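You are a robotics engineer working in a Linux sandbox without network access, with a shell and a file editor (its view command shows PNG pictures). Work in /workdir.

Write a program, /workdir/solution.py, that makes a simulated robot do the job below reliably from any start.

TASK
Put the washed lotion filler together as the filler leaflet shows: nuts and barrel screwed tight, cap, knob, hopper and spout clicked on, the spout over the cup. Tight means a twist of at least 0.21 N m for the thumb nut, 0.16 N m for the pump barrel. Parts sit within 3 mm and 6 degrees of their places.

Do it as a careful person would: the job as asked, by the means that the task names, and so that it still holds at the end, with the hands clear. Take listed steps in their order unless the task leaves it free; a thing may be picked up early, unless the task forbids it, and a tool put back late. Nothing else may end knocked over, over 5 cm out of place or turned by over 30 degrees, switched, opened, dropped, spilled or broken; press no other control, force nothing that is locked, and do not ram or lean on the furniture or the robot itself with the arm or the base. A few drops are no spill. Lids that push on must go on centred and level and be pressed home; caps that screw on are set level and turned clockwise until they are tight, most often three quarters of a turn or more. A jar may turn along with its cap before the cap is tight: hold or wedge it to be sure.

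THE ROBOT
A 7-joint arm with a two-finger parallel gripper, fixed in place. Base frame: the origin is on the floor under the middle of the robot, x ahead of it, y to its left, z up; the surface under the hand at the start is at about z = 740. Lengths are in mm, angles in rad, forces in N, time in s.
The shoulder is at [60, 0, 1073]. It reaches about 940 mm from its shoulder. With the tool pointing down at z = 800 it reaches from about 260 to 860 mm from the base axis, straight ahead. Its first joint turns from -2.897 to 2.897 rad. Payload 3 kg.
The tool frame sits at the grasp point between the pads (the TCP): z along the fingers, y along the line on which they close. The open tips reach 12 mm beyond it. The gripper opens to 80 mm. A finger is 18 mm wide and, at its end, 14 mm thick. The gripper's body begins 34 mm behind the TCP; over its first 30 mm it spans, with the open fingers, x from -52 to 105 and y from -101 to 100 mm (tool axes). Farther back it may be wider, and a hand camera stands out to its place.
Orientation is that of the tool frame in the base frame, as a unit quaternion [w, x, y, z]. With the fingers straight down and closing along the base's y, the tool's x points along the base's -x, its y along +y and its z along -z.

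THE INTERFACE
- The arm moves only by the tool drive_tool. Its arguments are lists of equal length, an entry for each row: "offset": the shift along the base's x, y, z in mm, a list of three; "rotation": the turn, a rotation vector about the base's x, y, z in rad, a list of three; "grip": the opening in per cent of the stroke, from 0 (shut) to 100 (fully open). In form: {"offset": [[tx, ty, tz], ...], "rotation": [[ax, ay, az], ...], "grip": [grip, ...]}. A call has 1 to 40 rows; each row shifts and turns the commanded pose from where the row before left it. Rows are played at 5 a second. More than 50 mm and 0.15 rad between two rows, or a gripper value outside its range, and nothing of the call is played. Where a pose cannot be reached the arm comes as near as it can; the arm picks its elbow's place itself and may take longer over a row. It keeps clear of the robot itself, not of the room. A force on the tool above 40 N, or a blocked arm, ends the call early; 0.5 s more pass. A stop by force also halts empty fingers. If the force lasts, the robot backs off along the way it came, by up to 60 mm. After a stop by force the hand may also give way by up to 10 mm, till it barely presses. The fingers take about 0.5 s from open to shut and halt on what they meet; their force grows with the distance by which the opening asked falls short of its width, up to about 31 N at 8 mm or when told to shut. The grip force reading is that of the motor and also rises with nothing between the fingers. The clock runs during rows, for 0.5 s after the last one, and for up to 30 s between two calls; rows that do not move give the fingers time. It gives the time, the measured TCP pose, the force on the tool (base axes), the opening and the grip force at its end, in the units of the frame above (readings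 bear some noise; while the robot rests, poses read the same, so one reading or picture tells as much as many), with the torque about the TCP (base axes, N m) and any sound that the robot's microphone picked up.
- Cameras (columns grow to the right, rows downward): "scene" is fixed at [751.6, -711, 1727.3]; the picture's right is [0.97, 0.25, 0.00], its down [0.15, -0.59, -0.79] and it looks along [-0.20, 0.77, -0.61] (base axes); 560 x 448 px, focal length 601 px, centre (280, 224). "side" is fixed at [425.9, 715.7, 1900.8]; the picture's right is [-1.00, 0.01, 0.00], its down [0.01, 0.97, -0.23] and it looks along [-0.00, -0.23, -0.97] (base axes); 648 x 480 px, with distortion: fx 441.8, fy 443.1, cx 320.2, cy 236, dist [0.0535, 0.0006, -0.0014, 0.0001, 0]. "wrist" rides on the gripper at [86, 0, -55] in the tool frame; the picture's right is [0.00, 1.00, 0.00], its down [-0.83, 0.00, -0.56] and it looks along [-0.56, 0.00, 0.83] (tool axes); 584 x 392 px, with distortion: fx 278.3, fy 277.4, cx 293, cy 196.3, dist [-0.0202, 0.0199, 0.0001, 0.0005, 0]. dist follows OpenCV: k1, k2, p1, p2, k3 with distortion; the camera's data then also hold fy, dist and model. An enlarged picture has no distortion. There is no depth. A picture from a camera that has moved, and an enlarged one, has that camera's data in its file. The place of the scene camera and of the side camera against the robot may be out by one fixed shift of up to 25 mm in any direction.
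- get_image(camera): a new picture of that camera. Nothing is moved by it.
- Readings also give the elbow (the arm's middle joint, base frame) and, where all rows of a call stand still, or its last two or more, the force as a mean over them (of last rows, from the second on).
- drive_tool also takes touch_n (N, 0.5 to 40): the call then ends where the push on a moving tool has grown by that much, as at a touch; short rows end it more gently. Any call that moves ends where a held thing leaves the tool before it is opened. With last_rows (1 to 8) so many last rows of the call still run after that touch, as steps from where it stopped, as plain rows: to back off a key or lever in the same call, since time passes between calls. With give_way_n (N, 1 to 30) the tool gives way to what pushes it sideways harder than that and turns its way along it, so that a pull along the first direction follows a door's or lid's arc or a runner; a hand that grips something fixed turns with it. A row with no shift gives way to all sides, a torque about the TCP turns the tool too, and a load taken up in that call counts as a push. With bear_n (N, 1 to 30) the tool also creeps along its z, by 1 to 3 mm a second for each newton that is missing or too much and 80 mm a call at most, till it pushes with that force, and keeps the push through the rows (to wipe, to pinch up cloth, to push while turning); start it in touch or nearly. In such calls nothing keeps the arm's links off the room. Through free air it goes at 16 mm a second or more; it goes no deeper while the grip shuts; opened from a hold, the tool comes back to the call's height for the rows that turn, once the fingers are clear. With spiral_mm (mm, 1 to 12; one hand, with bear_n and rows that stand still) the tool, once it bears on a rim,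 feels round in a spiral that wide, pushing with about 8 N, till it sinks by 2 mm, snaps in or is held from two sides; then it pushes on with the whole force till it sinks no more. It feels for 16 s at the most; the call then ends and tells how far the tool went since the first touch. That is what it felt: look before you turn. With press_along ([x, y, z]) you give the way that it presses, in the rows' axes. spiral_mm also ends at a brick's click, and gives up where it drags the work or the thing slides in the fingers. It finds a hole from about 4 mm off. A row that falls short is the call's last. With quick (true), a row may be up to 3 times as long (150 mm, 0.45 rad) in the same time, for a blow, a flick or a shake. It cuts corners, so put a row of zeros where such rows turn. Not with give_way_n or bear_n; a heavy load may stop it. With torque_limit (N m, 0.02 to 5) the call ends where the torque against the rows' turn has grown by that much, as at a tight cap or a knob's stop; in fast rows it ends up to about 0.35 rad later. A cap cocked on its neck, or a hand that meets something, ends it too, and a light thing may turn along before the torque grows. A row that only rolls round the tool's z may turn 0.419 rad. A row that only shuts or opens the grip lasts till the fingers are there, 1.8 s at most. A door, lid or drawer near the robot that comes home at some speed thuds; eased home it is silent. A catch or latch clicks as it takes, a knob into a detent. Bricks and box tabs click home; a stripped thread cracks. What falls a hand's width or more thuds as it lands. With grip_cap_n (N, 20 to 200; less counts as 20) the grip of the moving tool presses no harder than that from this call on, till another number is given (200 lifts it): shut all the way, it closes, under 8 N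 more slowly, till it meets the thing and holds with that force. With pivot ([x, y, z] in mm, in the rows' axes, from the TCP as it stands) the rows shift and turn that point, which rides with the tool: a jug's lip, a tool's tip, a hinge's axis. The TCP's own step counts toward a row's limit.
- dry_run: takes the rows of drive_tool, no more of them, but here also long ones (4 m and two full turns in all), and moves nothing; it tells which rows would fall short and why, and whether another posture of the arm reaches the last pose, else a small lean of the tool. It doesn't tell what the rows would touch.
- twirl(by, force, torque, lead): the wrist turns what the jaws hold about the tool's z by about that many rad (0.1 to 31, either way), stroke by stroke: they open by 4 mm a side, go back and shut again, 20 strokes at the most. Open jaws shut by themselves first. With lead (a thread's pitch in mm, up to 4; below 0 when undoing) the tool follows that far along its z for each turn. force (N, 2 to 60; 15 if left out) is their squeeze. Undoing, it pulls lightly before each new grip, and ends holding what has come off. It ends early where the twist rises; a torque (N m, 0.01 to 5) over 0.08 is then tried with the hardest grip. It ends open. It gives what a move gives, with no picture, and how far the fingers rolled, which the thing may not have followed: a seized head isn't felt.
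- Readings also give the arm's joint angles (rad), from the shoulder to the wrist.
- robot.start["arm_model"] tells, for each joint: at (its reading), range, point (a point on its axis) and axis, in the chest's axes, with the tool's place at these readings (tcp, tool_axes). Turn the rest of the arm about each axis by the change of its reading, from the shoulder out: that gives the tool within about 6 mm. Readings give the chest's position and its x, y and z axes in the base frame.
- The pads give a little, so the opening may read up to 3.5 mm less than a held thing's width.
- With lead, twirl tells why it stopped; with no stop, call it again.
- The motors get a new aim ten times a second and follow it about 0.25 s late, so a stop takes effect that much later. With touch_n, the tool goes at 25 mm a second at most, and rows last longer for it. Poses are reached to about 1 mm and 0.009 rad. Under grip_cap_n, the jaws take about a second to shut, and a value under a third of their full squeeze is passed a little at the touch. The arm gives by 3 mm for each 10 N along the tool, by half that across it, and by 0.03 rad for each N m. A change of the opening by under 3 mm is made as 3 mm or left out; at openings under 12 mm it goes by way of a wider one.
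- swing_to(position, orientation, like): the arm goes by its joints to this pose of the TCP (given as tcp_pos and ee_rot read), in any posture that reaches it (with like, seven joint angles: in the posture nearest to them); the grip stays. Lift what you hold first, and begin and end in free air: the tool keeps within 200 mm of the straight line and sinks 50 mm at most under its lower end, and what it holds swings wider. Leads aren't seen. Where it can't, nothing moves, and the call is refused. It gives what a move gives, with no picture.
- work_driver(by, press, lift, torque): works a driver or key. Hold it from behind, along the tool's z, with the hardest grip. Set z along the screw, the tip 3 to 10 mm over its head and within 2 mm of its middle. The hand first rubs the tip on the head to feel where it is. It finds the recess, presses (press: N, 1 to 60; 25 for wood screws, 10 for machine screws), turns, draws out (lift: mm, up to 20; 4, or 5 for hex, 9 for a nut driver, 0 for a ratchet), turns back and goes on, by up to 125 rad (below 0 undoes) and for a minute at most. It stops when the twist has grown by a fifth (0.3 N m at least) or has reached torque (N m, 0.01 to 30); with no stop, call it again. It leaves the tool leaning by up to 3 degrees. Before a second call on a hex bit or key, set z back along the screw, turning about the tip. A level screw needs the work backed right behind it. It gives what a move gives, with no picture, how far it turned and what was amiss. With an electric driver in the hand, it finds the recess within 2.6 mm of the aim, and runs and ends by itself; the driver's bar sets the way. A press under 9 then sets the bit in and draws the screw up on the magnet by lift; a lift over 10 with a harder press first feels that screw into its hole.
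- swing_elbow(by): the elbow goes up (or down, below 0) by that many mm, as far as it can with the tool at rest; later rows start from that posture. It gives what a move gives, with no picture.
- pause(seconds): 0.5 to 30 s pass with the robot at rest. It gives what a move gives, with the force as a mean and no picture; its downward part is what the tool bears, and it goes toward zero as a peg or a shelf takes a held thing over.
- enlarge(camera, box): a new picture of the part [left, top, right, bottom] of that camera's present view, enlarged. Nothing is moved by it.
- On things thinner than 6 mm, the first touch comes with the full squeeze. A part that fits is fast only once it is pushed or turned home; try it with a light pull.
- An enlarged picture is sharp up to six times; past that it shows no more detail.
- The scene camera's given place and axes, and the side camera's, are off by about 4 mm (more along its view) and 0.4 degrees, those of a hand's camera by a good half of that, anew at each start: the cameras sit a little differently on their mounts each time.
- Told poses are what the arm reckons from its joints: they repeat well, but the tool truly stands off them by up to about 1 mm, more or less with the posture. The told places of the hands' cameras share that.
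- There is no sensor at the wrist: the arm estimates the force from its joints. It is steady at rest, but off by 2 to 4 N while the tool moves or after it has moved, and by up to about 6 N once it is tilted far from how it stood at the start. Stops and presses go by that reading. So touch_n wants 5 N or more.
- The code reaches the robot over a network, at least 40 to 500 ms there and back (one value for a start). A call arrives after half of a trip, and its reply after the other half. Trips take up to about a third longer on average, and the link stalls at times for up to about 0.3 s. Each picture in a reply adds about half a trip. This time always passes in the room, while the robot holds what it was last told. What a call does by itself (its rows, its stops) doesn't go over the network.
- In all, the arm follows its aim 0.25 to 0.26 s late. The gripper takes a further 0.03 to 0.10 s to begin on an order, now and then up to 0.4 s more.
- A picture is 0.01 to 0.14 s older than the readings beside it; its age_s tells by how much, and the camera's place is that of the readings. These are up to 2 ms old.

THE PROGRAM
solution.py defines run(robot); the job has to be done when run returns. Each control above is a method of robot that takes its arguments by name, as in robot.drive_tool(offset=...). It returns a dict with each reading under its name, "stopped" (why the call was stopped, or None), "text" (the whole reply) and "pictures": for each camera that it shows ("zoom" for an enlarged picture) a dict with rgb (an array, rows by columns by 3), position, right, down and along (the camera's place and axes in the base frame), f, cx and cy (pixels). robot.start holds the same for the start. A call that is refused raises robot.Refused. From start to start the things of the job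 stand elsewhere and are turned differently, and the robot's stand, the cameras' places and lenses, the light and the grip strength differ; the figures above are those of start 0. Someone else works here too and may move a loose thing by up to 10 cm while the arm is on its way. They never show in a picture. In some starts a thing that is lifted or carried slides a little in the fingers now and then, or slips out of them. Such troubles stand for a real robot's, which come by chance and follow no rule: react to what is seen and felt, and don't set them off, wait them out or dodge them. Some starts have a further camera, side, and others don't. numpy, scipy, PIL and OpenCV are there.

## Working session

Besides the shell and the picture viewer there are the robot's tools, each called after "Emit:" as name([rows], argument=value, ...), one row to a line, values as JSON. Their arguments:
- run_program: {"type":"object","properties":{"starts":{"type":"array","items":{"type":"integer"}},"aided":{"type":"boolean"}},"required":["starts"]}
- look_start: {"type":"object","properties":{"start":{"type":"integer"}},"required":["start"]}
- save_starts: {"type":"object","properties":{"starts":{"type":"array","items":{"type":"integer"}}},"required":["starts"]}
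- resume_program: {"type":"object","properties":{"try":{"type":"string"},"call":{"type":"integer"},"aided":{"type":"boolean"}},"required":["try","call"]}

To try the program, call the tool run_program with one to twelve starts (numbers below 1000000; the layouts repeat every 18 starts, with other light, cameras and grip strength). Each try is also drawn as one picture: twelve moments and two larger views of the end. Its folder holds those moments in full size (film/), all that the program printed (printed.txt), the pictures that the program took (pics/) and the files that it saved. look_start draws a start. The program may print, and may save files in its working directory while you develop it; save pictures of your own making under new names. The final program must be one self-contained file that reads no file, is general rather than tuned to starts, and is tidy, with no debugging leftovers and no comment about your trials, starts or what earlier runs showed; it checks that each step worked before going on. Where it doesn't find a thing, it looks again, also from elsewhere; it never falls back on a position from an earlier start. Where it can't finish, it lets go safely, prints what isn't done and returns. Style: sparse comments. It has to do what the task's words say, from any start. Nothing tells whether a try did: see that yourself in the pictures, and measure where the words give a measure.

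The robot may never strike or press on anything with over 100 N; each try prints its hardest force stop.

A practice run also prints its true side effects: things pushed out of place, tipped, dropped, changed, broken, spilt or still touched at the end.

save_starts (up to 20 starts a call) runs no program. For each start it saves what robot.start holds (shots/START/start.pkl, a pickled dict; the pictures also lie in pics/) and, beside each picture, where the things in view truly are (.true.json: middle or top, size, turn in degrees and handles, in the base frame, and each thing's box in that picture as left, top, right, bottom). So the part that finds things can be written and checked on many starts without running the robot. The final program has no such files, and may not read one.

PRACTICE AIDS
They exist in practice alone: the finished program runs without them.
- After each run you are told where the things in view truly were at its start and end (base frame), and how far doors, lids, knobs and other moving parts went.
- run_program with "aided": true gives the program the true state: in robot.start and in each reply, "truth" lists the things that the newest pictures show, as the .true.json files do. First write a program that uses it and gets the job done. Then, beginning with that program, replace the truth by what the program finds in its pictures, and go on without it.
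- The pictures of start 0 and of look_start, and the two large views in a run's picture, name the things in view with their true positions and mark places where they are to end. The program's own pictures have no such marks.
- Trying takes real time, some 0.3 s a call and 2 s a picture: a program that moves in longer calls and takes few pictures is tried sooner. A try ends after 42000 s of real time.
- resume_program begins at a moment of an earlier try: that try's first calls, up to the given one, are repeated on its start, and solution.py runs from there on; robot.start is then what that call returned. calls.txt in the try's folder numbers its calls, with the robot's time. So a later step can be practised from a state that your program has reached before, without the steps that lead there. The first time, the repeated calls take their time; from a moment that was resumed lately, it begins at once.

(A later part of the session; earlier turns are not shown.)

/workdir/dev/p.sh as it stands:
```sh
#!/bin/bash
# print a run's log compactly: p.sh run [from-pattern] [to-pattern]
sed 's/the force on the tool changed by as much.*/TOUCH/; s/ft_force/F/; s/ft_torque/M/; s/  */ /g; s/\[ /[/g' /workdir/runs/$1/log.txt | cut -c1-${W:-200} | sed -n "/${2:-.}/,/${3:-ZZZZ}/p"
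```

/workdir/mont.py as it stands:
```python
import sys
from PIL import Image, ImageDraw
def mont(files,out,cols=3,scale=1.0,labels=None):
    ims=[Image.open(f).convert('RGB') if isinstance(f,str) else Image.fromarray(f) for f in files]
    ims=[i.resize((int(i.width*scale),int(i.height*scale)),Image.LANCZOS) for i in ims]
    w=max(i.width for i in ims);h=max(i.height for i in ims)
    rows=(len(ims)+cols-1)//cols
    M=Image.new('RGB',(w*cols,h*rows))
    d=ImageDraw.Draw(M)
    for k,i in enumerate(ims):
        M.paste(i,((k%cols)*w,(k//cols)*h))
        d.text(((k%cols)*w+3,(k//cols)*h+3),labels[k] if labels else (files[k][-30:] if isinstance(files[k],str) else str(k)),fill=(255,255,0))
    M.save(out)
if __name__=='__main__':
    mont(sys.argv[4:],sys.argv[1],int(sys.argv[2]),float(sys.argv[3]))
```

Emit:
run_program(starts=[37,39,43,44,45,50,52,55,56,59,60,64], aided=true)

```text
start 37: the program ran to its end; ended at 1896 s after 830 calls; force stops 0; side effects: none; picture: runs/036_start37/film.png
truly, at the start (base frame, mm): filler base middle [340.0, 535.0, 777.0], turned -162.0 degrees; valve block middle [198.0, 810.0, 759.0], turned -54.0 degrees; check valve middle [-16.0, 746.0, 759.0], turned -96.0 degrees; check valve middle [-8.0, 701.0, 759.0], turned -54.0 degrees; gasket middle [72.0, 718.0, 755.0], turned -54.0 degrees; port cover middle [111.0, 787.0, 766.0], turned 117.0 degrees; piston middle [538.0, 329.0, 812.0], turned -45.0 degrees; dose collar middle [537.0, 243.0, 753.0], turned -168.0 degrees; drip cup middle [401.0, 303.0, 756.0], turned 139.0 degrees; hopper lid middle [448.0, 375.0, 760.0], turned 155.0 degrees; thumb nut middle [32.0, 646.0, 753.0], turned -54.0 degrees; thumb nut middle [87.0, 573.0,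 753.0], turned -107.0 degrees; pump barrel middle [571.0, 379.0, 764.0], turned 53.0 degrees; barrel cap middle [460.0, 251.0, 754.0], turned -45.0 degrees; plunger knob middle [603.0, 325.0, 758.0], turned 132.0 degrees; spout middle [643.0, 288.0, 754.0], turned -145.0 degrees
truly, at the end (base frame, mm): filler base middle [341.0, 534.0, 777.0], turned -162.0 degrees; valve block middle [352.0, 496.0, 765.0], turned -162.0 degrees; check valve middle [405.0, 513.0, 777.0], turned -147.0 degrees; check valve middle [300.0, 480.0, 777.0], turned -81.0 degrees; gasket middle [353.0, 497.0, 781.0], turned -162.0 degrees; port cover middle [352.0, 496.0, 796.0], turned -162.0 degrees; piston middle [352.0, 496.0, 872.0], turned -16.0 degrees; dose collar middle [352.0, 496.0, 902.0], turned -66.0 degrees; drip cup middle [278.0, 550.0, 762.0], turned -176.0 degrees; hopper lid middle [405.0, 513.0, 911.0], turned -68.0 degrees; thumb nut middle [448.0, 526.0, 801.0], turned -141.0 degrees; thumb nut middle [257.0, 466.0, 801.0], turned 167.0 degrees; pump barrel middle [352.0, 496.0, 841.0], turned 21.0 degrees; barrel cap middle [352.0, 496.0, 885.0], turned -40.0 degrees; plunger knob middle [352.0, 496.0, 939.0], turned -126.0 degrees; spout middle [289.0, 512.0, 827.0], turned -162.0 degrees
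end 830 calls 1896 s, cpu 78

start 39: the program ran to its end; ended at 1851 s after 762 calls; force stops 0; side effects: none; picture: runs/036_start39/film.png
truly, at the start (base frame, mm): filler base middle [405.0, 477.0, 777.0], turned -43.0 degrees; valve block middle [232.0, 771.0, 759.0], turned -45.0 degrees; check valve middle [9.0, 682.0, 759.0], turned 59.0 degrees; check valve middle [45.0, 633.0, 759.0], turned -45.0 degrees; gasket middle [122.0, 661.0, 755.0], turned -45.0 degrees; port cover middle [174.0, 732.0, 766.0], turned 137.0 degrees; piston middle [609.0, 258.0, 812.0], turned -45.0 degrees; dose collar middle [666.0, 165.0, 753.0], turned 88.0 degrees; drip cup middle [455.0, 251.0, 756.0], turned 57.0 degrees; hopper lid middle [540.0, 344.0, 760.0], turned 137.0 degrees; thumb nut middle [91.0, 611.0, 753.0], turned 120.0 degrees; thumb nut middle [250.0, 426.0, 748.0], turned -25.0 degrees; pump barrel middle [696.0, 281.0, 764.0], turned 47.0 degrees; barrel cap middle [531.0, 180.0, 754.0], turned -45.0 degrees; plunger knob middle [623.0, 135.0, 758.0], turned 25.0 degrees; spout middle [750.0, 225.0, 752.0], turned -151.0 degrees
truly, at the end (base frame, mm): filler base middle [406.0, 475.0, 777.0], turned -43.0 degrees; valve block middle [433.0, 505.0, 765.0], turned 137.0 degrees; check valve middle [473.0, 468.0, 777.0], turned 35.0 degrees; check valve middle [393.0, 542.0, 777.0], turned -93.0 degrees; gasket middle [433.0, 505.0, 781.0], turned -43.0 degrees; port cover middle [433.0, 504.0, 796.0], turned -43.0 degrees; piston middle [433.0, 503.0, 872.0], turned -20.0 degrees; dose collar middle [433.0, 503.0, 902.0], turned 150.0 degrees; drip cup middle [422.0, 412.0, 762.0], turned 134.0 degrees; hopper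 lid middle [393.0, 540.0, 911.0], turned -177.0 degrees; thumb nut middle [359.0, 573.0, 801.0], turned 105.0 degrees; thumb nut middle [506.0, 437.0, 801.0], turned -87.0 degrees; pump barrel middle [433.0, 504.0, 841.0], turned -78.0 degrees; barrel cap middle [433.0, 504.0, 885.0], turned -15.0 degrees; plunger knob middle [433.0, 503.0, 939.0], turned 78.0 degrees; spout middle [450.0, 441.0, 827.0], turned -42.0 degrees
end 762 calls 1850 s, cpu 76

start 43: the program ran to its end; ended at 1805 s after 794 calls; force stops 0; side effects: none; picture: runs/036_start43/film.png
truly, at the start (base frame, mm): filler base middle [369.0, 516.0, 777.0], turned -52.0 degrees; valve block middle [214.0, 801.0, 759.0], turned -50.0 degrees; check valve middle [-3.0, 738.0, 759.0], turned -51.0 degrees; check valve middle [1.0, 665.0, 759.0], turned -109.0 degrees; gasket middle [95.0, 699.0, 755.0], turned -50.0 degrees; port cover middle [155.0, 750.0, 766.0], turned -50.0 degrees; piston middle [589.0, 274.0, 812.0], turned -47.0 degrees; dose collar middle [627.0, 183.0, 753.0], turned -47.0 degrees; drip cup middle [454.0, 260.0, 756.0], turned -132.0 degrees; hopper lid middle [522.0, 337.0, 760.0], turned -47.0 degrees; thumb nut middle [61.0, 626.0, 753.0], turned -50.0 degrees; thumb nut middle [181.0, 498.0, 748.0], turned 104.0 degrees; pump barrel middle [644.0, 327.0, 764.0], turned 72.0 degrees; barrel cap middle [509.0, 198.0, 754.0], turned -47.0 degrees; plunger knob middle [611.0, 133.0, 758.0], turned -67.0 degrees; spout middle [689.0, 217.0, 754.0], turned -169.0 degrees
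truly, at the end (base frame, mm): filler base middle [369.0, 516.0, 777.0], turned -52.0 degrees; valve block middle [400.0, 540.0, 765.0], turned -52.0 degrees; check valve middle [367.0, 584.0, 777.0], turned -78.0 degrees; check valve middle [434.0, 497.0, 777.0], turned -138.0 degrees; gasket middle [401.0, 541.0, 781.0], turned -52.0 degrees; port cover middle [400.0, 541.0, 796.0], turned -52.0 degrees; piston middle [400.0, 541.0, 872.0], turned -26.0 degrees; dose collar middle [400.0, 541.0, 902.0], turned -99.0 degrees; drip cup middle [375.0, 452.0, 762.0], turned -116.0 degrees; hopper lid middle [366.0, 584.0, 911.0], turned -102.0 degrees; thumb nut middle [339.0, 620.0, 801.0], turned -77.0 degrees; thumb nut middle [461.0, 462.0, 801.0], turned 78.0 degrees; pump barrel middle [400.0, 541.0, 841.0], turned -62.0 degrees; barrel cap middle [400.0, 541.0, 885.0], turned -13.0 degrees; plunger knob middle [400.0, 541.0, 939.0], turned -28.0 degrees; spout middle [407.0, 476.0, 827.0], turned -52.0 degrees
[153] gasket: the gasket does not sit in its place
end 794 calls 1805 s, cpu 77

start 44: the program ran to its end; ended at 2125 s after 777 calls; force stops 0; side effects: none; picture: runs/036_start44/film.png
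truly, at the start (base frame, mm): filler base middle [325.0, 470.0, 777.0], turned 65.0 degrees; valve block middle [237.0, 801.0, 759.0], turned -49.0 degrees; check valve middle [-2.0, 725.0, 759.0], turned -49.0 degrees; check valve middle [17.0, 667.0, 759.0], turned 25.0 degrees; gasket middle [120.0, 699.0, 755.0], turned -49.0 degrees; port cover middle [179.0, 750.0, 766.0], turned -49.0 degrees; piston middle [573.0, 293.0, 812.0], turned -45.0 degrees; dose collar middle [601.0, 158.0, 753.0], turned 119.0 degrees; drip cup middle [440.0, 262.0, 756.0], turned 45.0 degrees; hopper lid middle [518.0, 371.0, 760.0], turned 42.0 degrees; thumb nut middle [70.0, 640.0, 753.0], turned 107.0 degrees; thumb nut middle [255.0, 609.0, 751.0], turned -172.0 degrees; pump barrel middle [626.0, 351.0, 764.0], turned 86.0 degrees; barrel cap middle [496.0, 216.0, 754.0], turned -45.0 degrees; plunger knob middle [539.0, 174.0, 758.0], turned 45.0 degrees; spout middle [653.0, 265.0, 754.0], turned 27.0 degrees
truly, at the end (base frame, mm): filler base middle [324.0, 470.0, 777.0], turned 65.0 degrees; valve block middle [288.0, 487.0, 765.0], turned 65.0 degrees; check valve middle [312.0, 537.0, 777.0], turned -80.0 degrees; check valve middle [265.0, 437.0, 777.0], turned -4.0 degrees; gasket middle [288.0, 486.0, 781.0], turned -115.0 degrees; port cover middle [288.0, 487.0, 796.0], turned 65.0 degrees; piston middle [288.0, 487.0, 872.0], turned -14.0 degrees; dose collar middle [287.0, 487.0, 902.0], turned -171.0 degrees; drip cup middle [379.0, 505.0, 762.0], turned -10.0 degrees; hopper lid middle [518.0, 371.0, 760.0], turned 42.0 degrees; thumb nut middle [246.0, 396.0, 801.0], turned 71.0 degrees; thumb nut middle [330.0, 577.0, 801.0], turned 103.0 degrees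; pump barrel middle [288.0, 487.0, 841.0], turned -22.0 degrees; barrel cap middle [288.0, 487.0, 885.0], turned 27.0 degrees; plunger knob middle [288.0, 487.0, 939.0], turned 93.0 degrees; spout middle [320.0, 561.0, 786.0], turned -113.0 degrees
[602] spout: the arm stopped on its way: stopped in row 26: the force on the tool changed by as much as was asked; the commanded pose now lies on the row's line, as far along as the tool got
[639] spout: the spout is not to be seen
[666] spout: the spout is not to be seen
[693] spout: the spout is not to be seen
[720] spout: the spout is not to be seen
[747] spout: the spout is not to be seen
[774] spout: the spout is not to be seen
[774] Stopped: gave up on the spout. Not done: spout, hopper, lid.
end 777 calls 2125 s, cpu 248

start 45: the program ran to its end; ended at 2057 s after 893 calls; force stops 0; side effects: none; picture: runs/036_start45/film.png
truly, at the start (base frame, mm): filler base middle [381.0, 485.0, 777.0], turned -135.0 degrees; valve block middle [243.0, 850.0, 759.0], turned -42.0 degrees; check valve middle [19.0, 752.0, 759.0], turned 72.0 degrees; check valve middle [65.0, 701.0, 759.0], turned -42.0 degrees; gasket middle [139.0, 734.0, 755.0], turned -42.0 degrees; port cover middle [191.0, 792.0, 766.0], turned -42.0 degrees; piston middle [604.0, 339.0, 812.0], turned -44.0 degrees; dose collar middle [631.0, 268.0, 753.0], turned 35.0 degrees; drip cup middle [461.0, 324.0, 756.0], turned -44.0 degrees; hopper lid middle [559.0, 390.0, 760.0], turned -11.0 degrees; thumb nut middle [116.0, 656.0, 753.0], turned -42.0 degrees; thumb nut middle [322.0, 648.0, 748.0], turned 22.0 degrees; pump barrel middle [692.0, 361.0, 764.0], turned 46.0 degrees; barrel cap middle [527.0, 260.0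, 754.0], turned -44.0 degrees; plunger knob middle [607.0, 177.0, 758.0], turned -24.0 degrees; spout middle [676.0, 300.0, 754.0], turned 137.0 degrees
truly, at the end (base frame, mm): filler base middle [380.0, 484.0, 777.0], turned -137.0 degrees; valve block middle [408.0, 454.0, 765.0], turned 43.0 degrees; check valve middle [368.0, 416.0, 777.0], turned 65.0 degrees; check valve middle [447.0, 493.0, 777.0], turned -41.0 degrees; gasket middle [409.0, 455.0, 781.0], turned -137.0 degrees; port cover middle [408.0, 455.0, 796.0], turned -137.0 degrees; piston middle [408.0, 454.0, 872.0], turned -23.0 degrees; dose collar middle [409.0, 454.0, 902.0], turned 138.0 degrees; drip cup middle [316.0, 471.0, 762.0], turned -68.0 degrees; hopper lid middle [449.0, 492.0, 911.0], turned 22.0 degrees; thumb nut middle [335.0, 386.0, 801.0], turned -90.0 degrees; thumb nut middle [480.0, 523.0, 801.0], turned -44.0 degrees; pump barrel middle [408.0, 455.0, 841.0], turned -69.0 degrees; barrel cap middle [408.0, 455.0, 885.0], turned -5.0 degrees; plunger knob middle [408.0, 454.0, 939.0], turned 15.0 degrees; spout middle [345.0, 442.0, 827.0], turned -136.0 degrees
[738] spout: the spout is not home
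end 893 calls 2057 s, cpu 95

start 50: the program ran to its end; ended at 1616 s after 637 calls; force stops 0; side effects: none; picture: runs/036_start50/film.png
truly, at the start (base frame, mm): filler base middle [337.0, 481.0, 777.0], turned -46.0 degrees; valve block middle [171.0, 774.0, 759.0], turned -43.0 degrees; check valve middle [-59.0, 675.0, 759.0], turned -43.0 degrees; check valve middle [-1.0, 609.0, 759.0], turned -152.0 degrees; gasket middle [65.0, 660.0, 755.0], turned -43.0 degrees; port cover middle [118.0, 717.0, 766.0], turned -43.0 degrees; piston middle [548.0, 253.0, 812.0], turned -43.0 degrees; dose collar middle [568.0, 196.0, 753.0], turned 145.0 degrees; drip cup middle [401.0, 219.0, 756.0], turned -85.0 degrees; hopper lid middle [497.0, 336.0, 760.0], turned 140.0 degrees; thumb nut middle [32.0, 546.0, 754.0], turned -133.0 degrees; thumb nut middle [153.0, 444.0, 748.0], turned -137.0 degrees; pump barrel middle [639.0, 304.0, 764.0], turned -165.0 degrees; barrel cap middle [473.0, 173.0, 754.0], turned -43.0 degrees; plunger knob middle [540.0, 156.0, 758.0], turned 108.0 degrees; spout middle [663.0, 240.0, 778.0], turned -43.0 degrees
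truly, at the end (base frame, mm): filler base middle [338.0, 480.0, 777.0], turned -46.0 degrees; valve block middle [367.0, 507.0, 765.0], turned -46.0 degrees; check valve middle [405.0, 468.0, 777.0], turned -65.0 degrees; check valve middle [328.0, 547.0, 777.0], turned -172.0 degrees; gasket middle [367.0, 508.0, 781.0], turned -46.0 degrees; port cover middle [367.0, 508.0, 796.0], turned -46.0 degrees; piston middle [498.0, 282.0, 756.0], turned -150.0 degrees; dose collar middle [568.0, 196.0, 753.0], turned 145.0 degrees; drip cup middle [401.0, 219.0, 756.0], turned -85.0 degrees; hopper lid middle [498.0, 336.0, 760.0], turned 140.0 degrees; thumb nut middle [436.0, 436.0, 801.0], turned 79.0 degrees; thumb nut middle [297.0, 580.0, 801.0], turned -150.0 degrees; pump barrel middle [367.0, 508.0, 841.0], turned -1.0 degrees; barrel cap middle [473.0, 173.0, 754.0], turned -43.0 degrees; plunger knob middle [540.0, 156.0, 758.0], turned 108.0 degrees; spout middle [663.0, 240.0, 778.0], turned -43.0 degrees
[442] piston: the piston slipped out of the fingers
[474] piston: the piston is not where it was
[506] piston: the piston is not where it was
[538] piston: the piston is not where it was
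[570] piston: the piston is not where it was
[602] piston: the piston is not where it was
[634] piston: the piston is not where it was
[634] Stopped: gave up on the piston. Not done: piston, cap, collar, knob, cup, spout, hopper, lid.
end 637 calls 1616 s, cpu 103

start 52: the program ran to its end; ended at 2494 s after 1101 calls; force stops 0; side effects: none; picture: runs/036_start52/film.png
truly, at the start (base frame, mm): filler base middle [345.0, 492.0, 777.0], turned -55.0 degrees; valve block middle [156.0, 772.0, 759.0], turned -40.0 degrees; check valve middle [-68.0, 658.0, 759.0], turned -40.0 degrees; check valve middle [-2.0, 628.0, 759.0], turned -44.0 degrees; gasket middle [57.0, 652.0, 755.0], turned -40.0 degrees; port cover middle [106.0, 712.0, 766.0], turned -40.0 degrees; piston middle [538.0, 258.0, 812.0], turned -45.0 degrees; dose collar middle [514.0, 158.0, 753.0], turned 24.0 degrees; drip cup middle [395.0, 245.0, 756.0], turned -45.0 degrees; hopper lid middle [494.0, 333.0, 760.0], turned -144.0 degrees; thumb nut middle [36.0, 573.0, 753.0], turned -40.0 degrees; thumb nut middle [187.0, 439.0, 748.0], turned -176.0 degrees; pump barrel middle [595.0, 310.0, 764.0], turned -100.0 degrees; barrel cap middle [460.0, 180.0, 754.0], turned -45.0 degrees; plunger knob middle [536.0, 88.0, 758.0], turned 141.0 degrees; spout middle [641.0, 176.0, 752.0], turned -163.0 degrees
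truly, at the end (base frame, mm): filler base middle [345.0, 492.0, 777.0], turned -55.0 degrees; valve block middle [378.0, 514.0, 765.0], turned -55.0 degrees; check valve middle [347.0, 560.0, 777.0], turned -73.0 degrees; check valve middle [409.0, 469.0, 777.0], turned -76.0 degrees; gasket middle [377.0, 514.0, 781.0], turned -55.0 degrees; port cover middle [378.0, 515.0, 796.0], turned -55.0 degrees; piston middle [378.0, 515.0, 872.0], turned -14.0 degrees; dose collar middle [377.0, 514.0, 902.0], turned -34.0 degrees; drip cup middle [348.0, 427.0, 762.0], turned -30.0 degrees; hopper lid middle [346.0, 560.0, 911.0], turned -106.0 degrees; thumb nut middle [434.0, 432.0, 801.0], turned -147.0 degrees; thumb nut middle [320.0, 597.0, 801.0], turned 177.0 degrees; pump barrel middle [378.0, 515.0, 841.0], turned -104.0 degrees; barrel cap middle [378.0, 515.0, 885.0], turned 0.0 degrees; plunger knob middle [378.0, 515.0, 939.0], turned -160.0 degrees; spout middle [381.0, 449.0, 827.0], turned -54.0 degrees
[153] gasket: the gasket does not sit in its place
[465] barrel: the cover is not where it was
[521] barrel: the cover is not where it was
[577] barrel: the cover is not where it was
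[634] barrel: the cover is not where it was
[951] spout: the spout is not where it was
end 1101 calls 2494 s, cpu 170

start 55: the program ran to its end; ended at 1883 s after 815 calls; force stops 0; side effects: none; picture: runs/036_start55/film.png
truly, at the start (base frame, mm): filler base middle [340.0, 535.0, 777.0], turned -162.0 degrees; valve block middle [198.0, 810.0, 759.0], turned -54.0 degrees; check valve middle [-16.0, 746.0, 759.0], turned -96.0 degrees; check valve middle [-8.0, 701.0, 759.0], turned -54.0 degrees; gasket middle [72.0, 718.0, 755.0], turned -54.0 degrees; port cover middle [111.0, 787.0, 766.0], turned 117.0 degrees; piston middle [538.0, 329.0, 812.0], turned -45.0 degrees; dose collar middle [537.0, 243.0, 753.0], turned -168.0 degrees; drip cup middle [401.0, 303.0, 756.0], turned 139.0 degrees; hopper lid middle [448.0, 375.0, 760.0], turned 155.0 degrees; thumb nut middle [32.0, 646.0, 753.0], turned -54.0 degrees; thumb nut middle [87.0, 573.0, 753.0], turned -107.0 degrees; pump barrel middle [571.0, 379.0, 764.0], turned 53.0 degrees; barrel cap middle [460.0, 251.0, 754.0], turned -45.0 degrees; plunger knob middle [603.0, 325.0, 758.0], turned 132.0 degrees; spout middle [643.0, 288.0, 754.0], turned -145.0 degrees
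truly, at the end (base frame, mm): filler base middle [341.0, 534.0, 777.0], turned -162.0 degrees; valve block middle [353.0, 496.0, 765.0], turned -163.0 degrees; check valve middle [405.0, 513.0, 777.0], turned -141.0 degrees; check valve middle [300.0, 479.0, 777.0], turned -88.0 degrees; gasket middle [353.0, 497.0, 781.0], turned -163.0 degrees; port cover middle [352.0, 496.0, 796.0], turned -163.0 degrees; piston middle [353.0, 496.0, 872.0], turned -16.0 degrees; dose collar middle [353.0, 496.0, 902.0], turned -148.0 degrees; drip cup middle [278.0, 551.0, 762.0], turned -174.0 degrees; hopper lid middle [404.0, 512.0, 911.0], turned -87.0 degrees; thumb nut middle [448.0, 526.0, 801.0], turned -141.0 degrees; thumb nut middle [257.0, 466.0, 801.0], turned -179.0 degrees; pump barrel middle [352.0, 496.0, 841.0], turned -37.0 degrees; barrel cap middle [352.0, 496.0, 885.0], turned -16.0 degrees; plunger knob middle [353.0, 496.0, 939.0], turned -129.0 degrees; spout middle [289.0, 512.0, 827.0], turned -162.0 degrees
end 815 calls 1883 s, cpu 76

start 56: the program ran to its end; ended at 1694 s after 746 calls; force stops 0; side effects: none; picture: runs/036_start56/film.png
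truly, at the start (base frame, mm): filler base middle [336.0, 392.0, 777.0], turned -47.0 degrees; valve block middle [257.0, 763.0, 759.0], turned -45.0 degrees; check valve middle [-6.0, 670.0, 759.0], turned -50.0 degrees; check valve middle [90.0, 626.0, 759.0], turned 47.0 degrees; gasket middle [146.0, 653.0, 755.0], turned -45.0 degrees; port cover middle [202.0, 708.0, 766.0], turned -45.0 degrees; piston middle [609.0, 258.0, 812.0], turned -45.0 degrees; dose collar middle [631.0, 185.0, 753.0], turned 137.0 degrees; drip cup middle [452.0, 252.0, 756.0], turned -71.0 degrees; hopper lid middle [540.0, 320.0, 760.0], turned -45.0 degrees; thumb nut middle [129.0, 554.0, 753.0], turned -164.0 degrees; thumb nut middle [207.0, 492.0, 751.0], turned 56.0 degrees; pump barrel middle [672.0, 334.0, 764.0], turned 67.0 degrees; barrel cap middle [543.0, 148.0, 754.0], turned 76.0 degrees; plunger knob middle [620.0, 127.0, 758.0], turned -168.0 degrees; spout middle [708.0, 283.0, 754.0], turned -179.0 degrees
truly, at the end (base frame, mm): filler base middle [336.0, 393.0, 777.0], turned -47.0 degrees; valve block middle [365.0, 420.0, 765.0], turned -47.0 degrees; check valve middle [402.0, 380.0, 777.0], turned -100.0 degrees; check valve middle [327.0, 460.0, 777.0], turned 32.0 degrees; gasket middle [365.0, 420.0, 781.0], turned -47.0 degrees; port cover middle [365.0, 420.0, 796.0], turned -47.0 degrees; piston middle [365.0, 420.0, 872.0], turned 2.0 degrees; dose collar middle [365.0, 420.0, 902.0], turned 86.0 degrees; drip cup middle [349.0, 328.0, 762.0], turned 29.0 degrees; hopper lid middle [328.0, 460.0, 911.0], turned -112.0 degrees; thumb nut middle [297.0, 493.0, 801.0], turned 179.0 degrees; thumb nut middle [434.0, 347.0, 801.0], turned -27.0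 degrees; pump barrel middle [365.0, 420.0, 841.0], turned 16.0 degrees; barrel cap middle [365.0, 420.0, 885.0], turned 27.0 degrees; plunger knob middle [365.0, 420.0, 939.0], turned -118.0 degrees; spout middle [378.0, 356.0, 827.0], turned -47.0 degrees
end 746 calls 1694 s, cpu 73

start 59: the program ran to its end; ended at 2151 s after 849 calls; force stops 1, the hardest at 40 N; side effects: none; picture: runs/036_start59/film.png
truly, at the start (base frame, mm): filler base middle [567.0, 162.0, 777.0], turned -95.0 degrees; valve block middle [669.0, 482.0, 759.0], turned -85.0 degrees; check valve middle [436.0, 553.0, 759.0], turned -100.0 degrees; check valve middle [437.0, 498.0, 759.0], turned -85.0 degrees; gasket middle [514.0, 470.0, 755.0], turned -85.0 degrees; port cover middle [591.0, 476.0, 766.0], turned -85.0 degrees; piston middle [563.0, -148.0, 812.0], turned -90.0 degrees; dose collar middle [579.0, -202.0, 753.0], turned 3.0 degrees; drip cup middle [453.0, -56.0, 756.0], turned -90.0 degrees; hopper lid middle [535.0, -36.0, 760.0], turned -50.0 degrees; thumb nut middle [443.0, 430.0, 753.0], turned -85.0 degrees; thumb nut middle [430.0, 216.0, 748.0], turned 104.0 degrees; pump barrel middle [666.0, -177.0, 764.0], turned -160.0 degrees; barrel cap middle [453.0, -198.0, 754.0], turned 52.0 degrees; plunger knob middle [523.0, -230.0, 758.0], turned -1.0 degrees; spout middle [660.0, -294.0, 755.0], turned -107.0 degrees
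truly, at the end (base frame, mm): filler base middle [567.0, 162.0, 777.0], turned -95.0 degrees; valve block middle [608.0, 158.0, 765.0], turned -95.0 degrees; check valve middle [602.0, 103.0, 777.0], turned -135.0 degrees; check valve middle [612.0, 212.0, 777.0], turned -116.0 degrees; gasket middle [607.0, 159.0, 781.0], turned -95.0 degrees; port cover middle [606.0, 158.0, 796.0], turned -95.0 degrees; piston middle [606.0, 158.0, 872.0], turned -59.0 degrees; dose collar middle [606.0, 158.0, 902.0], turned 44.0 degrees; drip cup middle [528.0, 111.0, 762.0], turned 76.0 degrees; hopper lid middle [611.0, 212.0, 911.0], turned -1.0 degrees; thumb nut middle [599.0, 59.0, 801.0], turned 172.0 degrees; thumb nut middle [616.0, 258.0, 801.0], turned 90.0 degrees; pump barrel middle [606.0, 158.0, 841.0], turned -96.0 degrees; barrel cap middle [606.0, 158.0, 885.0], turned 82.0 degrees; plunger knob middle [606.0, 158.0, 939.0], turned 38.0 degrees; spout middle [567.0, 105.0, 827.0], turned -94.0 degrees
[641] cup: the cup does not go in
end 849 calls 2151 s, cpu 70

start 60: the program ran to its end; ended at 1922 s after 827 calls; force stops 0; side effects: none; picture: runs/036_start60/film.png
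truly, at the start (base frame, mm): filler base middle [511.0, 204.0, 777.0], turned 37.0 degrees; valve block middle [678.0, 540.0, 759.0], turned -83.0 degrees; check valve middle [440.0, 586.0, 759.0], turned -179.0 degrees; check valve middle [425.0, 530.0, 759.0], turned 165.0 degrees; gasket middle [523.0, 522.0, 755.0], turned -83.0 degrees; port cover middle [601.0, 531.0, 766.0], turned -83.0 degrees; piston middle [563.0, -98.0, 812.0], turned -90.0 degrees; dose collar middle [586.0, -215.0, 753.0], turned 38.0 degrees; drip cup middle [453.0, -6.0, 756.0], turned -90.0 degrees; hopper lid middle [558.0, -6.0, 760.0], turned -90.0 degrees; thumb nut middle [454.0, 479.0, 753.0], turned -83.0 degrees; thumb nut middle [470.0, 390.0, 753.0], turned 103.0 degrees; pump barrel middle [641.0, -89.0, 764.0], turned 36.0 degrees; barrel cap middle [453.0, -98.0, 754.0], turned -90.0 degrees; plunger knob middle [456.0, -229.0, 758.0], turned -91.0 degrees; spout middle [627.0, -161.0, 754.0], turned -180.0 degrees
truly, at the end (base frame, mm): filler base middle [510.0, 204.0, 777.0], turned 37.0 degrees; valve block middle [487.0, 236.0, 765.0], turned 37.0 degrees; check valve middle [442.0, 202.0, 777.0], turned 147.0 degrees; check valve middle [530.0, 269.0, 777.0], turned 152.0 degrees; gasket middle [486.0, 236.0, 781.0], turned -143.0 degrees; port cover middle [486.0, 235.0, 796.0], turned 37.0 degrees; piston middle [485.0, 235.0, 872.0], turned -51.0 degrees; dose collar middle [484.0, 236.0, 902.0], turned 129.0 degrees; drip cup middle [574.0, 210.0, 762.0], turned -103.0 degrees; hopper lid middle [558.0, -6.0, 760.0], turned -90.0 degrees; thumb nut middle [406.0, 176.0, 801.0], turned -130.0 degrees; thumb nut middle [565.0, 297.0, 801.0], turned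 18.0 degrees; pump barrel middle [486.0, 235.0, 841.0], turned -5.0 degrees; barrel cap middle [486.0, 235.0, 885.0], turned -97.0 degrees; plunger knob middle [485.0, 235.0, 939.0], turned -35.0 degrees; spout middle [544.0, 332.0, 749.0], turned -134.0 degrees
[374] barrel: the barrel is not where it was
[647] spout: the arm stopped on its way: stopped in row 23: the force on the tool changed by as much as was asked; the commanded pose now lies on the row's line, as far along as the tool got
[685] spout: there is no hold on the spout
[713] spout: there is no hold on the spout
[741] spout: there is no hold on the spout
[769] spout: there is no hold on the spout
[797] spout: there is no hold on the spout
[825] spout: there is no hold on the spout
[825] Stopped: gave up on the spout. Not done: spout, hopper, lid.
end 827 calls 1922 s, cpu 112

start 64: the program ran to its end; ended at 1824 s after 750 calls; force stops 0; side effects: none; picture: runs/036_start64/film.png
truly, at the start (base frame, mm): filler base middle [335.0, 491.0, 777.0], turned -51.0 degrees; valve block middle [186.0, 763.0, 759.0], turned -45.0 degrees; check valve middle [-71.0, 669.0, 759.0], turned -107.0 degrees; check valve middle [-1.0, 624.0, 759.0], turned -45.0 degrees; gasket middle [76.0, 653.0, 755.0], turned -45.0 degrees; port cover middle [131.0, 708.0, 766.0], turned -45.0 degrees; piston middle [541.0, 244.0, 812.0], turned -51.0 degrees; dose collar middle [543.0, 142.0, 753.0], turned 95.0 degrees; drip cup middle [384.0, 246.0, 756.0], turned 94.0 degrees; hopper lid middle [454.0, 322.0, 760.0], turned 91.0 degrees; thumb nut middle [47.0, 576.0, 753.0], turned -45.0 degrees; thumb nut middle [184.0, 421.0, 748.0], turned -91.0 degrees; pump barrel middle [599.0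, 285.0, 764.0], turned 82.0 degrees; barrel cap middle [456.0, 175.0, 754.0], turned -51.0 degrees; plunger knob middle [514.0, 103.0, 758.0], turned -51.0 degrees; spout middle [638.0, 202.0, 754.0], turned -171.0 degrees
truly, at the end (base frame, mm): filler base middle [335.0, 490.0, 777.0], turned -52.0 degrees; valve block middle [366.0, 515.0, 765.0], turned -51.0 degrees; check valve middle [332.0, 559.0, 777.0], turned -143.0 degrees; check valve middle [400.0, 473.0, 777.0], turned -76.0 degrees; gasket middle [367.0, 515.0, 781.0], turned -52.0 degrees; port cover middle [365.0, 515.0, 796.0], turned -51.0 degrees; piston middle [365.0, 514.0, 872.0], turned -18.0 degrees; dose collar middle [365.0, 514.0, 902.0], turned 32.0 degrees; drip cup middle [342.0, 425.0, 762.0], turned 156.0 degrees; hopper lid middle [332.0, 559.0, 911.0], turned 151.0 degrees; thumb nut middle [304.0, 593.0, 801.0], turned -68.0 degrees; thumb nut middle [428.0, 436.0, 801.0], turned -173.0 degrees; pump barrel middle [365.0, 515.0, 841.0], turned -17.0 degrees; barrel cap middle [365.0, 515.0, 885.0], turned -19.0 degrees; plunger knob middle [365.0, 514.0, 939.0], turned -14.0 degrees; spout middle [373.0, 450.0, 827.0], turned -51.0 degrees
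end 750 calls 1823 s, cpu 69
```

```bash
cd /workdir && W=170 python3 dev/brief.py 036_start44 036_start60 036_start50 | cut -c1-200
```

```text
##### 036_start44 layout 8
 140 gasket: sink gap 6.13 off [0.29 -0.01] [-0.2 -0.4 -0.6]
 533 spout: plan spout merit 0.03 via None [493.71 311.17 757.22]  yaw30.0 [-6.86, -18.61, 62.1 ], 1.57, [12.0, 12.0], [0.27, 0.19, 0.08]
 543 spout: in hand spout [-0.69 -0.73 -1.94] [0.11 10.83 -0.24] score 0.87 seen 0.61
 557 spout: plan spout merit 0.04 via cover [310.62 536.77 796.01]  yaw-144.6 [-5.82, 0.58, 24.46], 0.82, [12.0, 12.0], [0.1, 0.08]
 586 spout: plan spout merit 0.09 seat [0. , -49.4 , 59.16], 0.2, [12.0, 12.0], [0.09]
 602 spout: !! spout: the arm stopped on its way: stopped in row 26: the force on the tool changed by as much as was asked; the commanded pose now lies on the row's line, as far alon
 639 spout: doubtful spout 0.42 0.00 None
 639 spout: survey: stray ['spout'] missing ['spout']
 639 spout: !! spout: the spout is not to be seen
 666 spout: doubtful spout 0.42 0.00 None
 666 spout: survey: stray ['spout'] missing ['spout']
 666 spout: !! spout: the spout is not to be seen
 693 spout: doubtful spout 0.43 0.00 None
 693 spout: survey: stray ['spout'] missing ['spout']
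 693 spout: !! spout: the spout is not to be seen
 720 spout: doubtful spout 0.44 0.00 None
 720 spout: survey: stray ['spout'] missing ['spout']
 720 spout: !! spout: the spout is not to be seen
 747 spout: doubtful spout 0.46 0.00 None
 747 spout: survey: stray ['spout'] missing ['spout']
 747 spout: !! spout: the spout is not to be seen
 774 spout: doubtful spout 0.43 0.00 None
 774 spout: survey: stray ['spout'] missing ['spout']
 774 spout: !! spout: the spout is not to be seen
 774 spout: !! Stopped: gave up on the spout. Not done: spout, hopper, lid.
    nut 1:38rad nut 2:41rad barrel:12rad cap:13 knob:14 | end 777 calls 2125 s, cpu 248
##### 036_start60 layout 6
 146 gasket: sink gap 3.60 off [0.28 0.18] [-1.7 0.4 0.5]
 172 cover: sink gap 4.77 off [0.82 -0.44] [-2.7 1.3 -3.8]
 174 cover: sink gap 4.77 off [0.92 -0.44] [-1.6 1.3 -3.8]
 328 barrel: plan barrel merit 0.00 seat None
 328 barrel: plan hopper merit 1.00 via None [458.11 513.27 745.28]  yaw0.0 [0., 0., 102.], 0.0, [12.0, 12.0], [1.0]
 347 barrel: plan barrel merit 0.10 via None [550.24 -150.42 764.17]  yaw120.0 [-6., 0., 62.], 1.57, [12.0, 12.0], [0.42, 0.3]
 350 barrel: sight barrel [689.32 -92.39 764.46] z[-99.11 13.33 -0. ] yaw82.3 moved [-0.28 4.78 0.72] score 0.82 seen 1.00
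 374 barrel: sight barrel [550.94 -157.42 763.76] z[-90.97 -41.52 -0. ] yaw114.5 moved [0.98 -6.91 -0.96] score 0.27 seen 0.97
 374 barrel: !! barrel: the barrel is not where it was
 400 barrel: survey: stray ['barrel', 'cap'] missing [] barrel [538.82 -172.84 763.72] z[-92.59 37.77 0. ] yaw67.8 cap [441.8 -56.08 744.97] z[0. 0. 100.] yaw173.9
 602 spout: plan spout merit 0.04 via cover [528.22 267.05 797.34]  yaw-172.4 [-4.86, 0.49, 22.49], 0.95, [12.0, 12.0], [0.17, 0.25, 0.21]
 630 spout: plan spout merit 0.09 seat [0. , -49.4 , 59.16], 0.2, [12.0, 12.0], [0.09]
 647 spout: !! spout: the arm stopped on its way: stopped in row 23: the force on the tool changed by as much as was asked; the commanded pose now lies on the row's line, as far alon
 657 spout: HEARD  thud
 683 spout: survey: stray ['spout'] missing [] spout [593.74 334.2 751.92] z[-73.64 67.65 0. ] yaw-132.6
 685 spout: plan spout merit 0.00 seat None
 685 spout: !! spout: there is no hold on the spout
 711 spout: survey: stray [] missing []
 713 spout: plan spout merit 0.00 seat None
 713 spout: !! spout: there is no hold on the spout
 739 spout: survey: stray [] missing []
 741 spout: plan spout merit 0.00 seat None
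 741 spout: !! spout: there is no hold on the spout
 767 spout: survey: stray [] missing []
 769 spout: plan spout merit 0.00 seat None
 769 spout: !! spout: there is no hold on the spout
 795 spout: survey: stray [] missing []
 797 spout: plan spout merit 0.00 seat None
 797 spout: !! spout: there is no hold on the spout
 823 spout: survey: stray [] missing []
 825 spout: plan spout merit 0.00 seat None
 825 spout: !! spout: there is no hold on the spout
 825 spout: !! Stopped: gave up on the spout. Not done: spout, hopper, lid.
    nut 1:38rad nut 2:38rad barrel:12rad cap:13 knob:18 | end 827 calls 1922 s, cpu 112
##### 036_start50 layout 14
 134 gasket: in hand gasket [0.16 0.01 3.36] [-0.07 0.07 -0.01] score 0.97 seen 0.57
 138 gasket: sink gap 4.53 off [-0.08 0.03] [-2. 0.2 0. ]
 353 barrel: plan barrel merit 0.10 via None [-10.17 634.86 763.92]  yaw-90.0 [0., 0., 45.], 1.85, [12.0, 12.0], [0.36, 0.32]
 442 piston: drive_tool {stopped in row 5: the held thing left the tool; the commanded pose is now the measured one
 442 piston: !! piston: the piston slipped out of the fingers
 469 piston: doubtful piston 0.49 0.78 [556.02 253.01 760.43] z[-85.8 50.74 -8.01] yaw-30.6
 469 piston: survey: stray ['piston'] missing [] piston [556.02 253.01 760.43] z[-85.8 50.74 -8.01] yaw-30.6
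 471 piston: plan piston merit 0.06 via None [-10.71 679.48 760.61]  yaw150.0 [-4.85, 0. , 36.47], 2.2, [12.0, 12.0], [0.5, 0.26, 0.47]
 474 piston: sight piston [556.52 252.83 760.45] z[-86.36 49.78 -8.01] yaw-30.6 moved [0.49 -0.18 0.03] score 0.55 seen 0.94
 474 piston: !! piston: the piston is not where it was
 501 piston: survey: stray [] missing []
 503 piston: plan piston merit 0.06 via None [-10.71 679.48 760.61]  yaw150.0 [-4.85, 0. , 36.47], 2.2, [12.0, 12.0], [0.5, 0.26, 0.47]
 506 piston: sight piston [556.71 252.76 760.54] z[-86.39 49.72 -8.01] yaw-30.5 moved [0.53 -0.43 0.11] score 0.51 seen 0.93
 506 piston: !! piston: the piston is not where it was
 533 piston: survey: stray [] missing []
 535 piston: plan piston merit 0.06 via None [-10.71 679.48 760.61]  yaw150.0 [-4.85, 0. , 36.47], 2.2, [12.0, 12.0], [0.49, 0.26, 0.47]
 538 piston: sight piston [556.92 252.9 760.46] z[-86.36 49.78 -8.01] yaw-30.3 moved [0.64 -0.18 0.02] score 0.51 seen 0.94
 538 piston: !! piston: the piston is not where it was
 565 piston: survey: stray [] missing []
 567 piston: plan piston merit 0.06 via None [-10.71 679.48 760.61]  yaw150.0 [-4.85, 0. , 36.47], 2.2, [12.0, 12.0], [0.49, 0.26, 0.47]
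 570 piston: sight piston [556.73 252.77 760.58] z[-86.32 49.85 -8.01] yaw-30.4 moved [0.62 -0.47 0.16] score 0.53 seen 0.95
 570 piston: !! piston: the piston is not where it was
 597 piston: survey: stray [] missing []
 599 piston: plan piston merit 0.06 via None [-10.71 679.48 760.61]  yaw150.0 [-4.85, 0. , 36.47], 2.2, [12.0, 12.0], [0.48, 0.26, 0.47]
 602 piston: sight piston [556.77 252.73 760.49] z[-86.33 49.82 -8.01] yaw-30.4 moved [0.7 -0.46 0.05] score 0.52 seen 0.93
 602 piston: !! piston: the piston is not where it was
 629 piston: survey: stray [] missing []
 631 piston: plan piston merit 0.06 via None [-10.71 679.48 760.61]  yaw150.0 [-4.85, 0. , 36.47], 2.2, [12.0, 12.0], [0.48, 0.26, 0.47]
 634 piston: sight piston [556.8 252.86 760.48] z[-86.53 49.48 -8.01] yaw-30.4 moved [0.62 -0.43 0.05] score 0.52 seen 0.94
 634 piston: !! piston: the piston is not where it was
 634 piston: !! Stopped: gave up on the piston. Not done: piston, cap, collar, knob, cup, spout, hopper, lid.
    nut 1:37rad nut 2:39rad barrel:12rad | end 637 calls 1616 s, cpu 103
```

```bash
cd /workdir && W=220 dev/p.sh 036_start44 584 615 | cut -c1-240
```

```text
(no output)
```

```bash
cd /workdir && W=220 dev/p.sh 036_start60 628 660 | cut -c1-240; ls runs/036_start60 | head -30; cat dev/dv.py dev/diag.py dev/harness.py
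```

```text
calls.txt
film
film.png
fits.pkl
joints.pkl
log.txt
marks.pkl
pics
printed.txt
solution.py
v0003.pkl
v0005.pkl
v0007.pkl
v0009.pkl
v0011.pkl
v0013.pkl
v0015.pkl
v0017.pkl
v0019.pkl
v0021.pkl
v0023.pkl
v0025.pkl
v0027.pkl
v0029.pkl
v0031.pkl
v0036.pkl
v0038.pkl
v0045.pkl
v0048.pkl
v0050.pkl
import sys,glob,pickle,json,os
sys.path.insert(0,'/workdir')
from mont import mont
for f in sorted(glob.glob('/workdir/src/*.py')): exec(compile(open(f).read(),f,'exec'))
np.set_printoptions(precision=2,suppress=True,linewidth=200)
def campose(p): return pose(p['position'],Rotation.from_matrix(np.array([p['right'],p['down'],p['along']]).T).as_matrix())
def load(run):
    d=pickle.load(open(f'/workdir/runs/{run}/data.pkl','rb')); s=d['start']
    told=inv(pose(s['tcp_pos'],Rotation.from_matrix(np.array(s['arm_model']['tool_axes']).T).as_matrix()))@campose(s['pictures']['wrist'])
    mount=told.copy(); V=[]
    for l in d['log']:
        v=View(l['pic'],campose(l['pic'])@inv(told),mount,l['opening']); v.tag=l['tag']; v.q=l['q']; V.append(v)
    return d,V,mount
def tpose(t):
    T=pose(t['centre'],rot(EZ*np.radians(t['yaw']))); T[2,3]=t['foot_top_z'][0]; return T
def draw(view,items,k=1.0,others=(),crop=True,fingers=True):
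    im=cv2.resize(view.rgb,None,fx=k,fy=k,interpolation=cv2.INTER_CUBIC); P=[]
    for shape,T in items:
        t=Trace(view,shape,T,others,fingers)
        for p in (t.pixels+0.5)*k-0.5: cv2.circle(im,(int(p[0]*16),int(p[1]*16)),14,(255,0,255),-1,cv2.LINE_AA,4); P.append(p)
    if crop and P:
        P=np.array(P); lo=np.maximum(P.min(0)-25,0).astype(int); hi=(P.max(0)+25).astype(int); im=im[lo[1]:hi[1],lo[0]:hi[0]]
    return np.ascontiguousarray(im)
def getview(run,call,tool=None,mount=None,opening=None):
    p=pickle.load(open(f'/workdir/runs/{run}/v{call:04d}.pkl','rb')); p['rgb']=cv2.imdecode(p['png'],1)
    v=View(p,p['tool'],p['mount'] if mount is None else mount,p['opening']); v.call=call; return v
def log(*a): pass
def record(*a): pass
def show(T): return f'{T[:3,3]} z{T[:3,2]*100} yaw{np.degrees(bearing(T[:3,0])):.1f}'
def fits(run): return pickle.load(open(f'/workdir/runs/{run}/fits.pkl','rb'))
def sheet(run,calls,out='/tmp/f.png',cols=3,k=1.0):
    F=fits(run); ims=[];lab=[]
    for c in calls:
        its=[f for f in F if any(v[0]==c for v in f[3])]
        if not its: print('no fit at',c); continue
        v=getview(run,*[v for v in its[-1][3] if v[0]==c][0]); last={f[1]:f[2] for f in its}
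        ims.append(draw(v,[(shape_of(n),T) for n,T in last.items()],k,crop=False)); lab.append(f'{c} '+' '.join(last))
    mont(ims,out,cols,1.0,lab)
def load2(run):
    d=pickle.load(open(f'/workdir/runs/{run}/data.pkl','rb')); mount=d['told'].copy()
    return d,{k:[getview(run,c,mount=mount) for c in v] for k,v in d['tags'].items()},mount
RUNS=sorted(os.path.basename(os.path.dirname(f)) for f in glob.glob('/workdir/runs/02[2-4]_*/data.pkl'))
NAMES={'filler base':'base','valve block':'block','check valve':'valve','port cover':'cover','thumb nut':'nut','pump barrel':'barrel','barrel cap':'cap','dose collar':'collar','plunger knob':'knob','drip cup':'cup','hopper lid':'lid'}
VERBOSE=False
def drawq(view,shape,T,k=1.0,others=()):
    im=cv2.resize(view.rgb,None,fx=k,fy=k,interpolation=cv2.INTER_CUBIC); t=Trace(view,shape,T,others)
    width=max(0.45*t.scale,1.1); t.search(2*width); q=(np.exp(-0.5*(t.found/width)**2)*np.minimum(t.trust/0.55,1)).max(1)
    P=(t.pixels+0.5)*k-0.5
    for p,a in zip(P,q): cv2.circle(im,(int(p[0]*16),int(p[1]*16)),22,(255,0,0) if a<.35 else (255,255,0) if a<.7 else (0,255,0),-1,cv2.LINE_AA,4)
    lo=np.maximum(P.min(0)-25,0).astype(int); hi=(P.max(0)+25).astype(int)
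    return np.ascontiguousarray(im[lo[1]:hi[1],lo[0]:hi[0]])
__name__='x'; exec(open('/workdir/dev/plantest.py').read())
import zlib
def frommark(run,step):
    m=pickle.loads(zlib.decompress(pickle.load(open(f'/workdir/runs/{run}/marks.pkl','rb'))[step]))
    arm=FakeArm(); arm.chain=Chain(m['start']); arm.mount=m['arm']['mount']; sc=Scene(); vars(sc).update(m['scene']); sc.built=m['worker'].get('built',sc.built); arm.tool=m['tool']; arm.joints=m['joints']
    return arm,sc,Planner(arm,sc),[s for s in STEPS if s.name==step][0]
def upto(run,name):
    if run not in S: return frommark(run,name)
    arm,sc,pl=setup(run)
    for st in STEPS:
        if st.name==name: return arm,sc,pl,st
        sc.places[st.name]=st.seat.at(sc); sc.built.append(st.name)
def diag(run,name,where='here',top=8,flt=lambda h:True,put={}):
    arm,sc,pl,st=upto(run,name); sc.places.update(put); site=Site(sc.places[name],rise=15.) if where=='here' else st.seat if where=='seat' else where; T=site.at(sc,site.rest); rows=[]
    clouds={n:sc.cloud([n]) for n in sc.places if n!=name}; clouds['fence']=sc.fence; allp=np.vstack(list(clouds.values()))
    for h in holds(kind_of(name)):
        if not flt(h): continue
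        for s in spins_of(kind_of(name),T):
            t=T@s@h.T; e=ease(t)
            if not e: continue
            way=np.array([t,shifted(t,EZ*(site.rise-site.rest+20))]+[backed(t,d) for d in (25,50,75)]); q,r=arm.chain.solve(way); op=h.openings[-1][0]; fb=finger_boxes(round(op))
            hand=min((min(HAND_BOXES.distance(c,w) for w in way),n) for n,c in clouds.items()); fw=min((min(fb.distance(c,w) for w in way),n) for n,c in clouds.items())
            tips=apply(t,fb.corners); fl=3*(tips[:,2]-sc.floor(tips)).min(); low=apply(t,HAND_BOXES.corners)[:,2].min()-TRAY; ar=pl.arm_room(q,allp).min(); stretch=arm.chain.stretch(t)
            rows.append((min(hand[0]/3,low/3,ar/3,fw[0]/.8,fl/.8,r.min()*30+1,(723-stretch)/3,3)+e*.5,f'p{h.T[:3,3].round()} w{h.width:.0f} tz{t[:3,2]} ease {e:.2f} reach {r.min():.2f} st {stretch:.0f} arm {ar:.0f} low {low:.0f} hand ({hand[1]} {hand[0]:.0f}) fing ({fw[1]} {fw[0]:.1f}) floor {fl:.1f}'))
    print(run,name,where,show(T),len(rows))
    for r in sorted(rows,key=lambda r:-r[0])[:top]: print('   ',r[1])
def lying(p,z): z=unit(z); return pose(p,np.c_[EZ,np.cross(z,EZ),z])

import pickle,base64,zlib,sys,time,json,io,traceback
np.set_printoptions(precision=2,suppress=True,linewidth=200)
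STATE=pickle.loads(zlib.decompress(base64.b64decode(STATE))) if STATE else None
NAMES={'filler base':'base','valve block':'block','check valve':'valve','port cover':'cover','thumb nut':'nut','pump barrel':'barrel','barrel cap':'cap','dose collar':'collar','plunger knob':'knob','drip cup':'cup','hopper lid':'lid'}
class Tap:
    def __init__(self,robot):
        self.r=robot; self.n=STATE['call'] if STATE else 0; self.Refused=robot.Refused; self.start=dict(robot.start); self.clock=0; self.truth=robot.start.get('truth')
        if STATE:
            for k,v in STATE['start'].items(): self.start[k]=v
    def __getattr__(self,name):
        def f(**k):
            self.n+=1
            out=getattr(self.r,name)(**k)
            self.clock=out.get('clock',self.clock)
            if 'joint angles' in out: JOINTS.append((self.n,name,out['joint angles']))
            if out.get('truth'): self.truth=out['truth']
            st=out.get('stopped') or ''
            if st and 'as much as was asked' not in st or 'heard' in out or name=='drive_tool' and set(out)-set(SKIP)-PLAIN or 'bear_n' in k:
                log('   >',name,{a:b for a,b in k.items() if a not in('offset','rotation','grip')},'|',' '.join(l for l in out['text'].split('\n') if l.split(':')[0] not in SKIP)[:420])
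            return out
        return f
SKIP=('clock','tcp_pos','ee_rot','joint angles','elbow','chest position','chest axes','grasp_force','truth',"joints allow a turn about the tool's z of",'stops so far','ft_torque')
PLAIN={'stopped','text','ft_force','mean force','ft_torque','opening','pictures'}
LAG=False; VERBOSE=False; ONCE=False; TAP=None; MARKS={}; JOINTS=[]; FITS=[]; LOG=open('log.txt','w'); say=print
def log(*a): say(f'[{TAP.n} {TAP.clock:.0f}s]',*a,file=LOG,flush=True)
def print(*a): log('!!',*a); say(f'[{TAP.n}]',*a)
def show(T):
    return f'{T[:3,3]} z{T[:3,2]*100} yaw{np.degrees(bearing(T[:3,0])):.1f}'
def record(tag,name,T,views):
    FITS.append((tag,name,T.copy(),[(v.call,v.tool,v.mount.copy(),v.opening) for v in views]))
def mark(w,step):
    s=TAP.start; lens=s['pictures']['wrist']
    keep={k:s[k] for k in('arm_model','chest position','chest axes','tcp_pos')}
    keep['pictures']={'wrist':{**lens,'rgb':np.zeros(lens['rgb'].shape,np.uint8)}}
    plain=lambda o:{k:v for k,v in vars(o).items() if k not in('arm','scene','chain','robot','reading','planner','lens','hold','grasp','origin')}
    MARKS[step]=zlib.compress(pickle.dumps(dict(call=TAP.n,step=step,start=keep,worker=plain(w),scene=plain(w.scene),arm=plain(w.arm),joints=w.arm.joints,tool=w.arm.tool)))
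    log('== mark',step,f'cpu {time.process_time():.0f}'); dump()
def dump():
    pickle.dump(JOINTS,open('joints.pkl','wb'))
    pickle.dump(MARKS,open('marks.pkl','wb')); pickle.dump(FITS,open('fits.pkl','wb'))
def restore(w,robot):
    for k in('worker','scene','arm'): vars(w if k=='worker' else getattr(w,k)).update(STATE[k])
    w.arm.reading=robot.start
    if 'built' in STATE['worker']: w.scene.built=STATE['worker']['built']
    if 'tcp_pos' not in robot.start: w.arm.rows([],rest=1)
def tell(*names):
    for t in TAP.truth or []:
        n=NAMES.get(t['name'],t['name'])
        if n in names: log('   truth',n,t['centre'],t['foot_top_z'],'yaw',t['yaw'],'tilt',t['tilt'],{k:v for k,v in t.items() if k not in('name','centre','size','yaw','tilt','foot_top_z','box')} or '')
def keep_view(view,picture):
    view.call=TAP.n
    pickle.dump(dict(f=picture['f'],cx=picture['cx'],cy=picture['cy'],png=cv2.imencode('.jpg',view.rgb,[cv2.IMWRITE_JPEG_QUALITY,97,cv2.IMWRITE_JPEG_SAMPLING_FACTOR,cv2.IMWRITE_JPEG_SAMPLING_FACTOR_444])[1],tool=view.tool,mount=view.mount.copy(),opening=view.opening),open(f'v{TAP.n:04d}.pkl','wb'))
```

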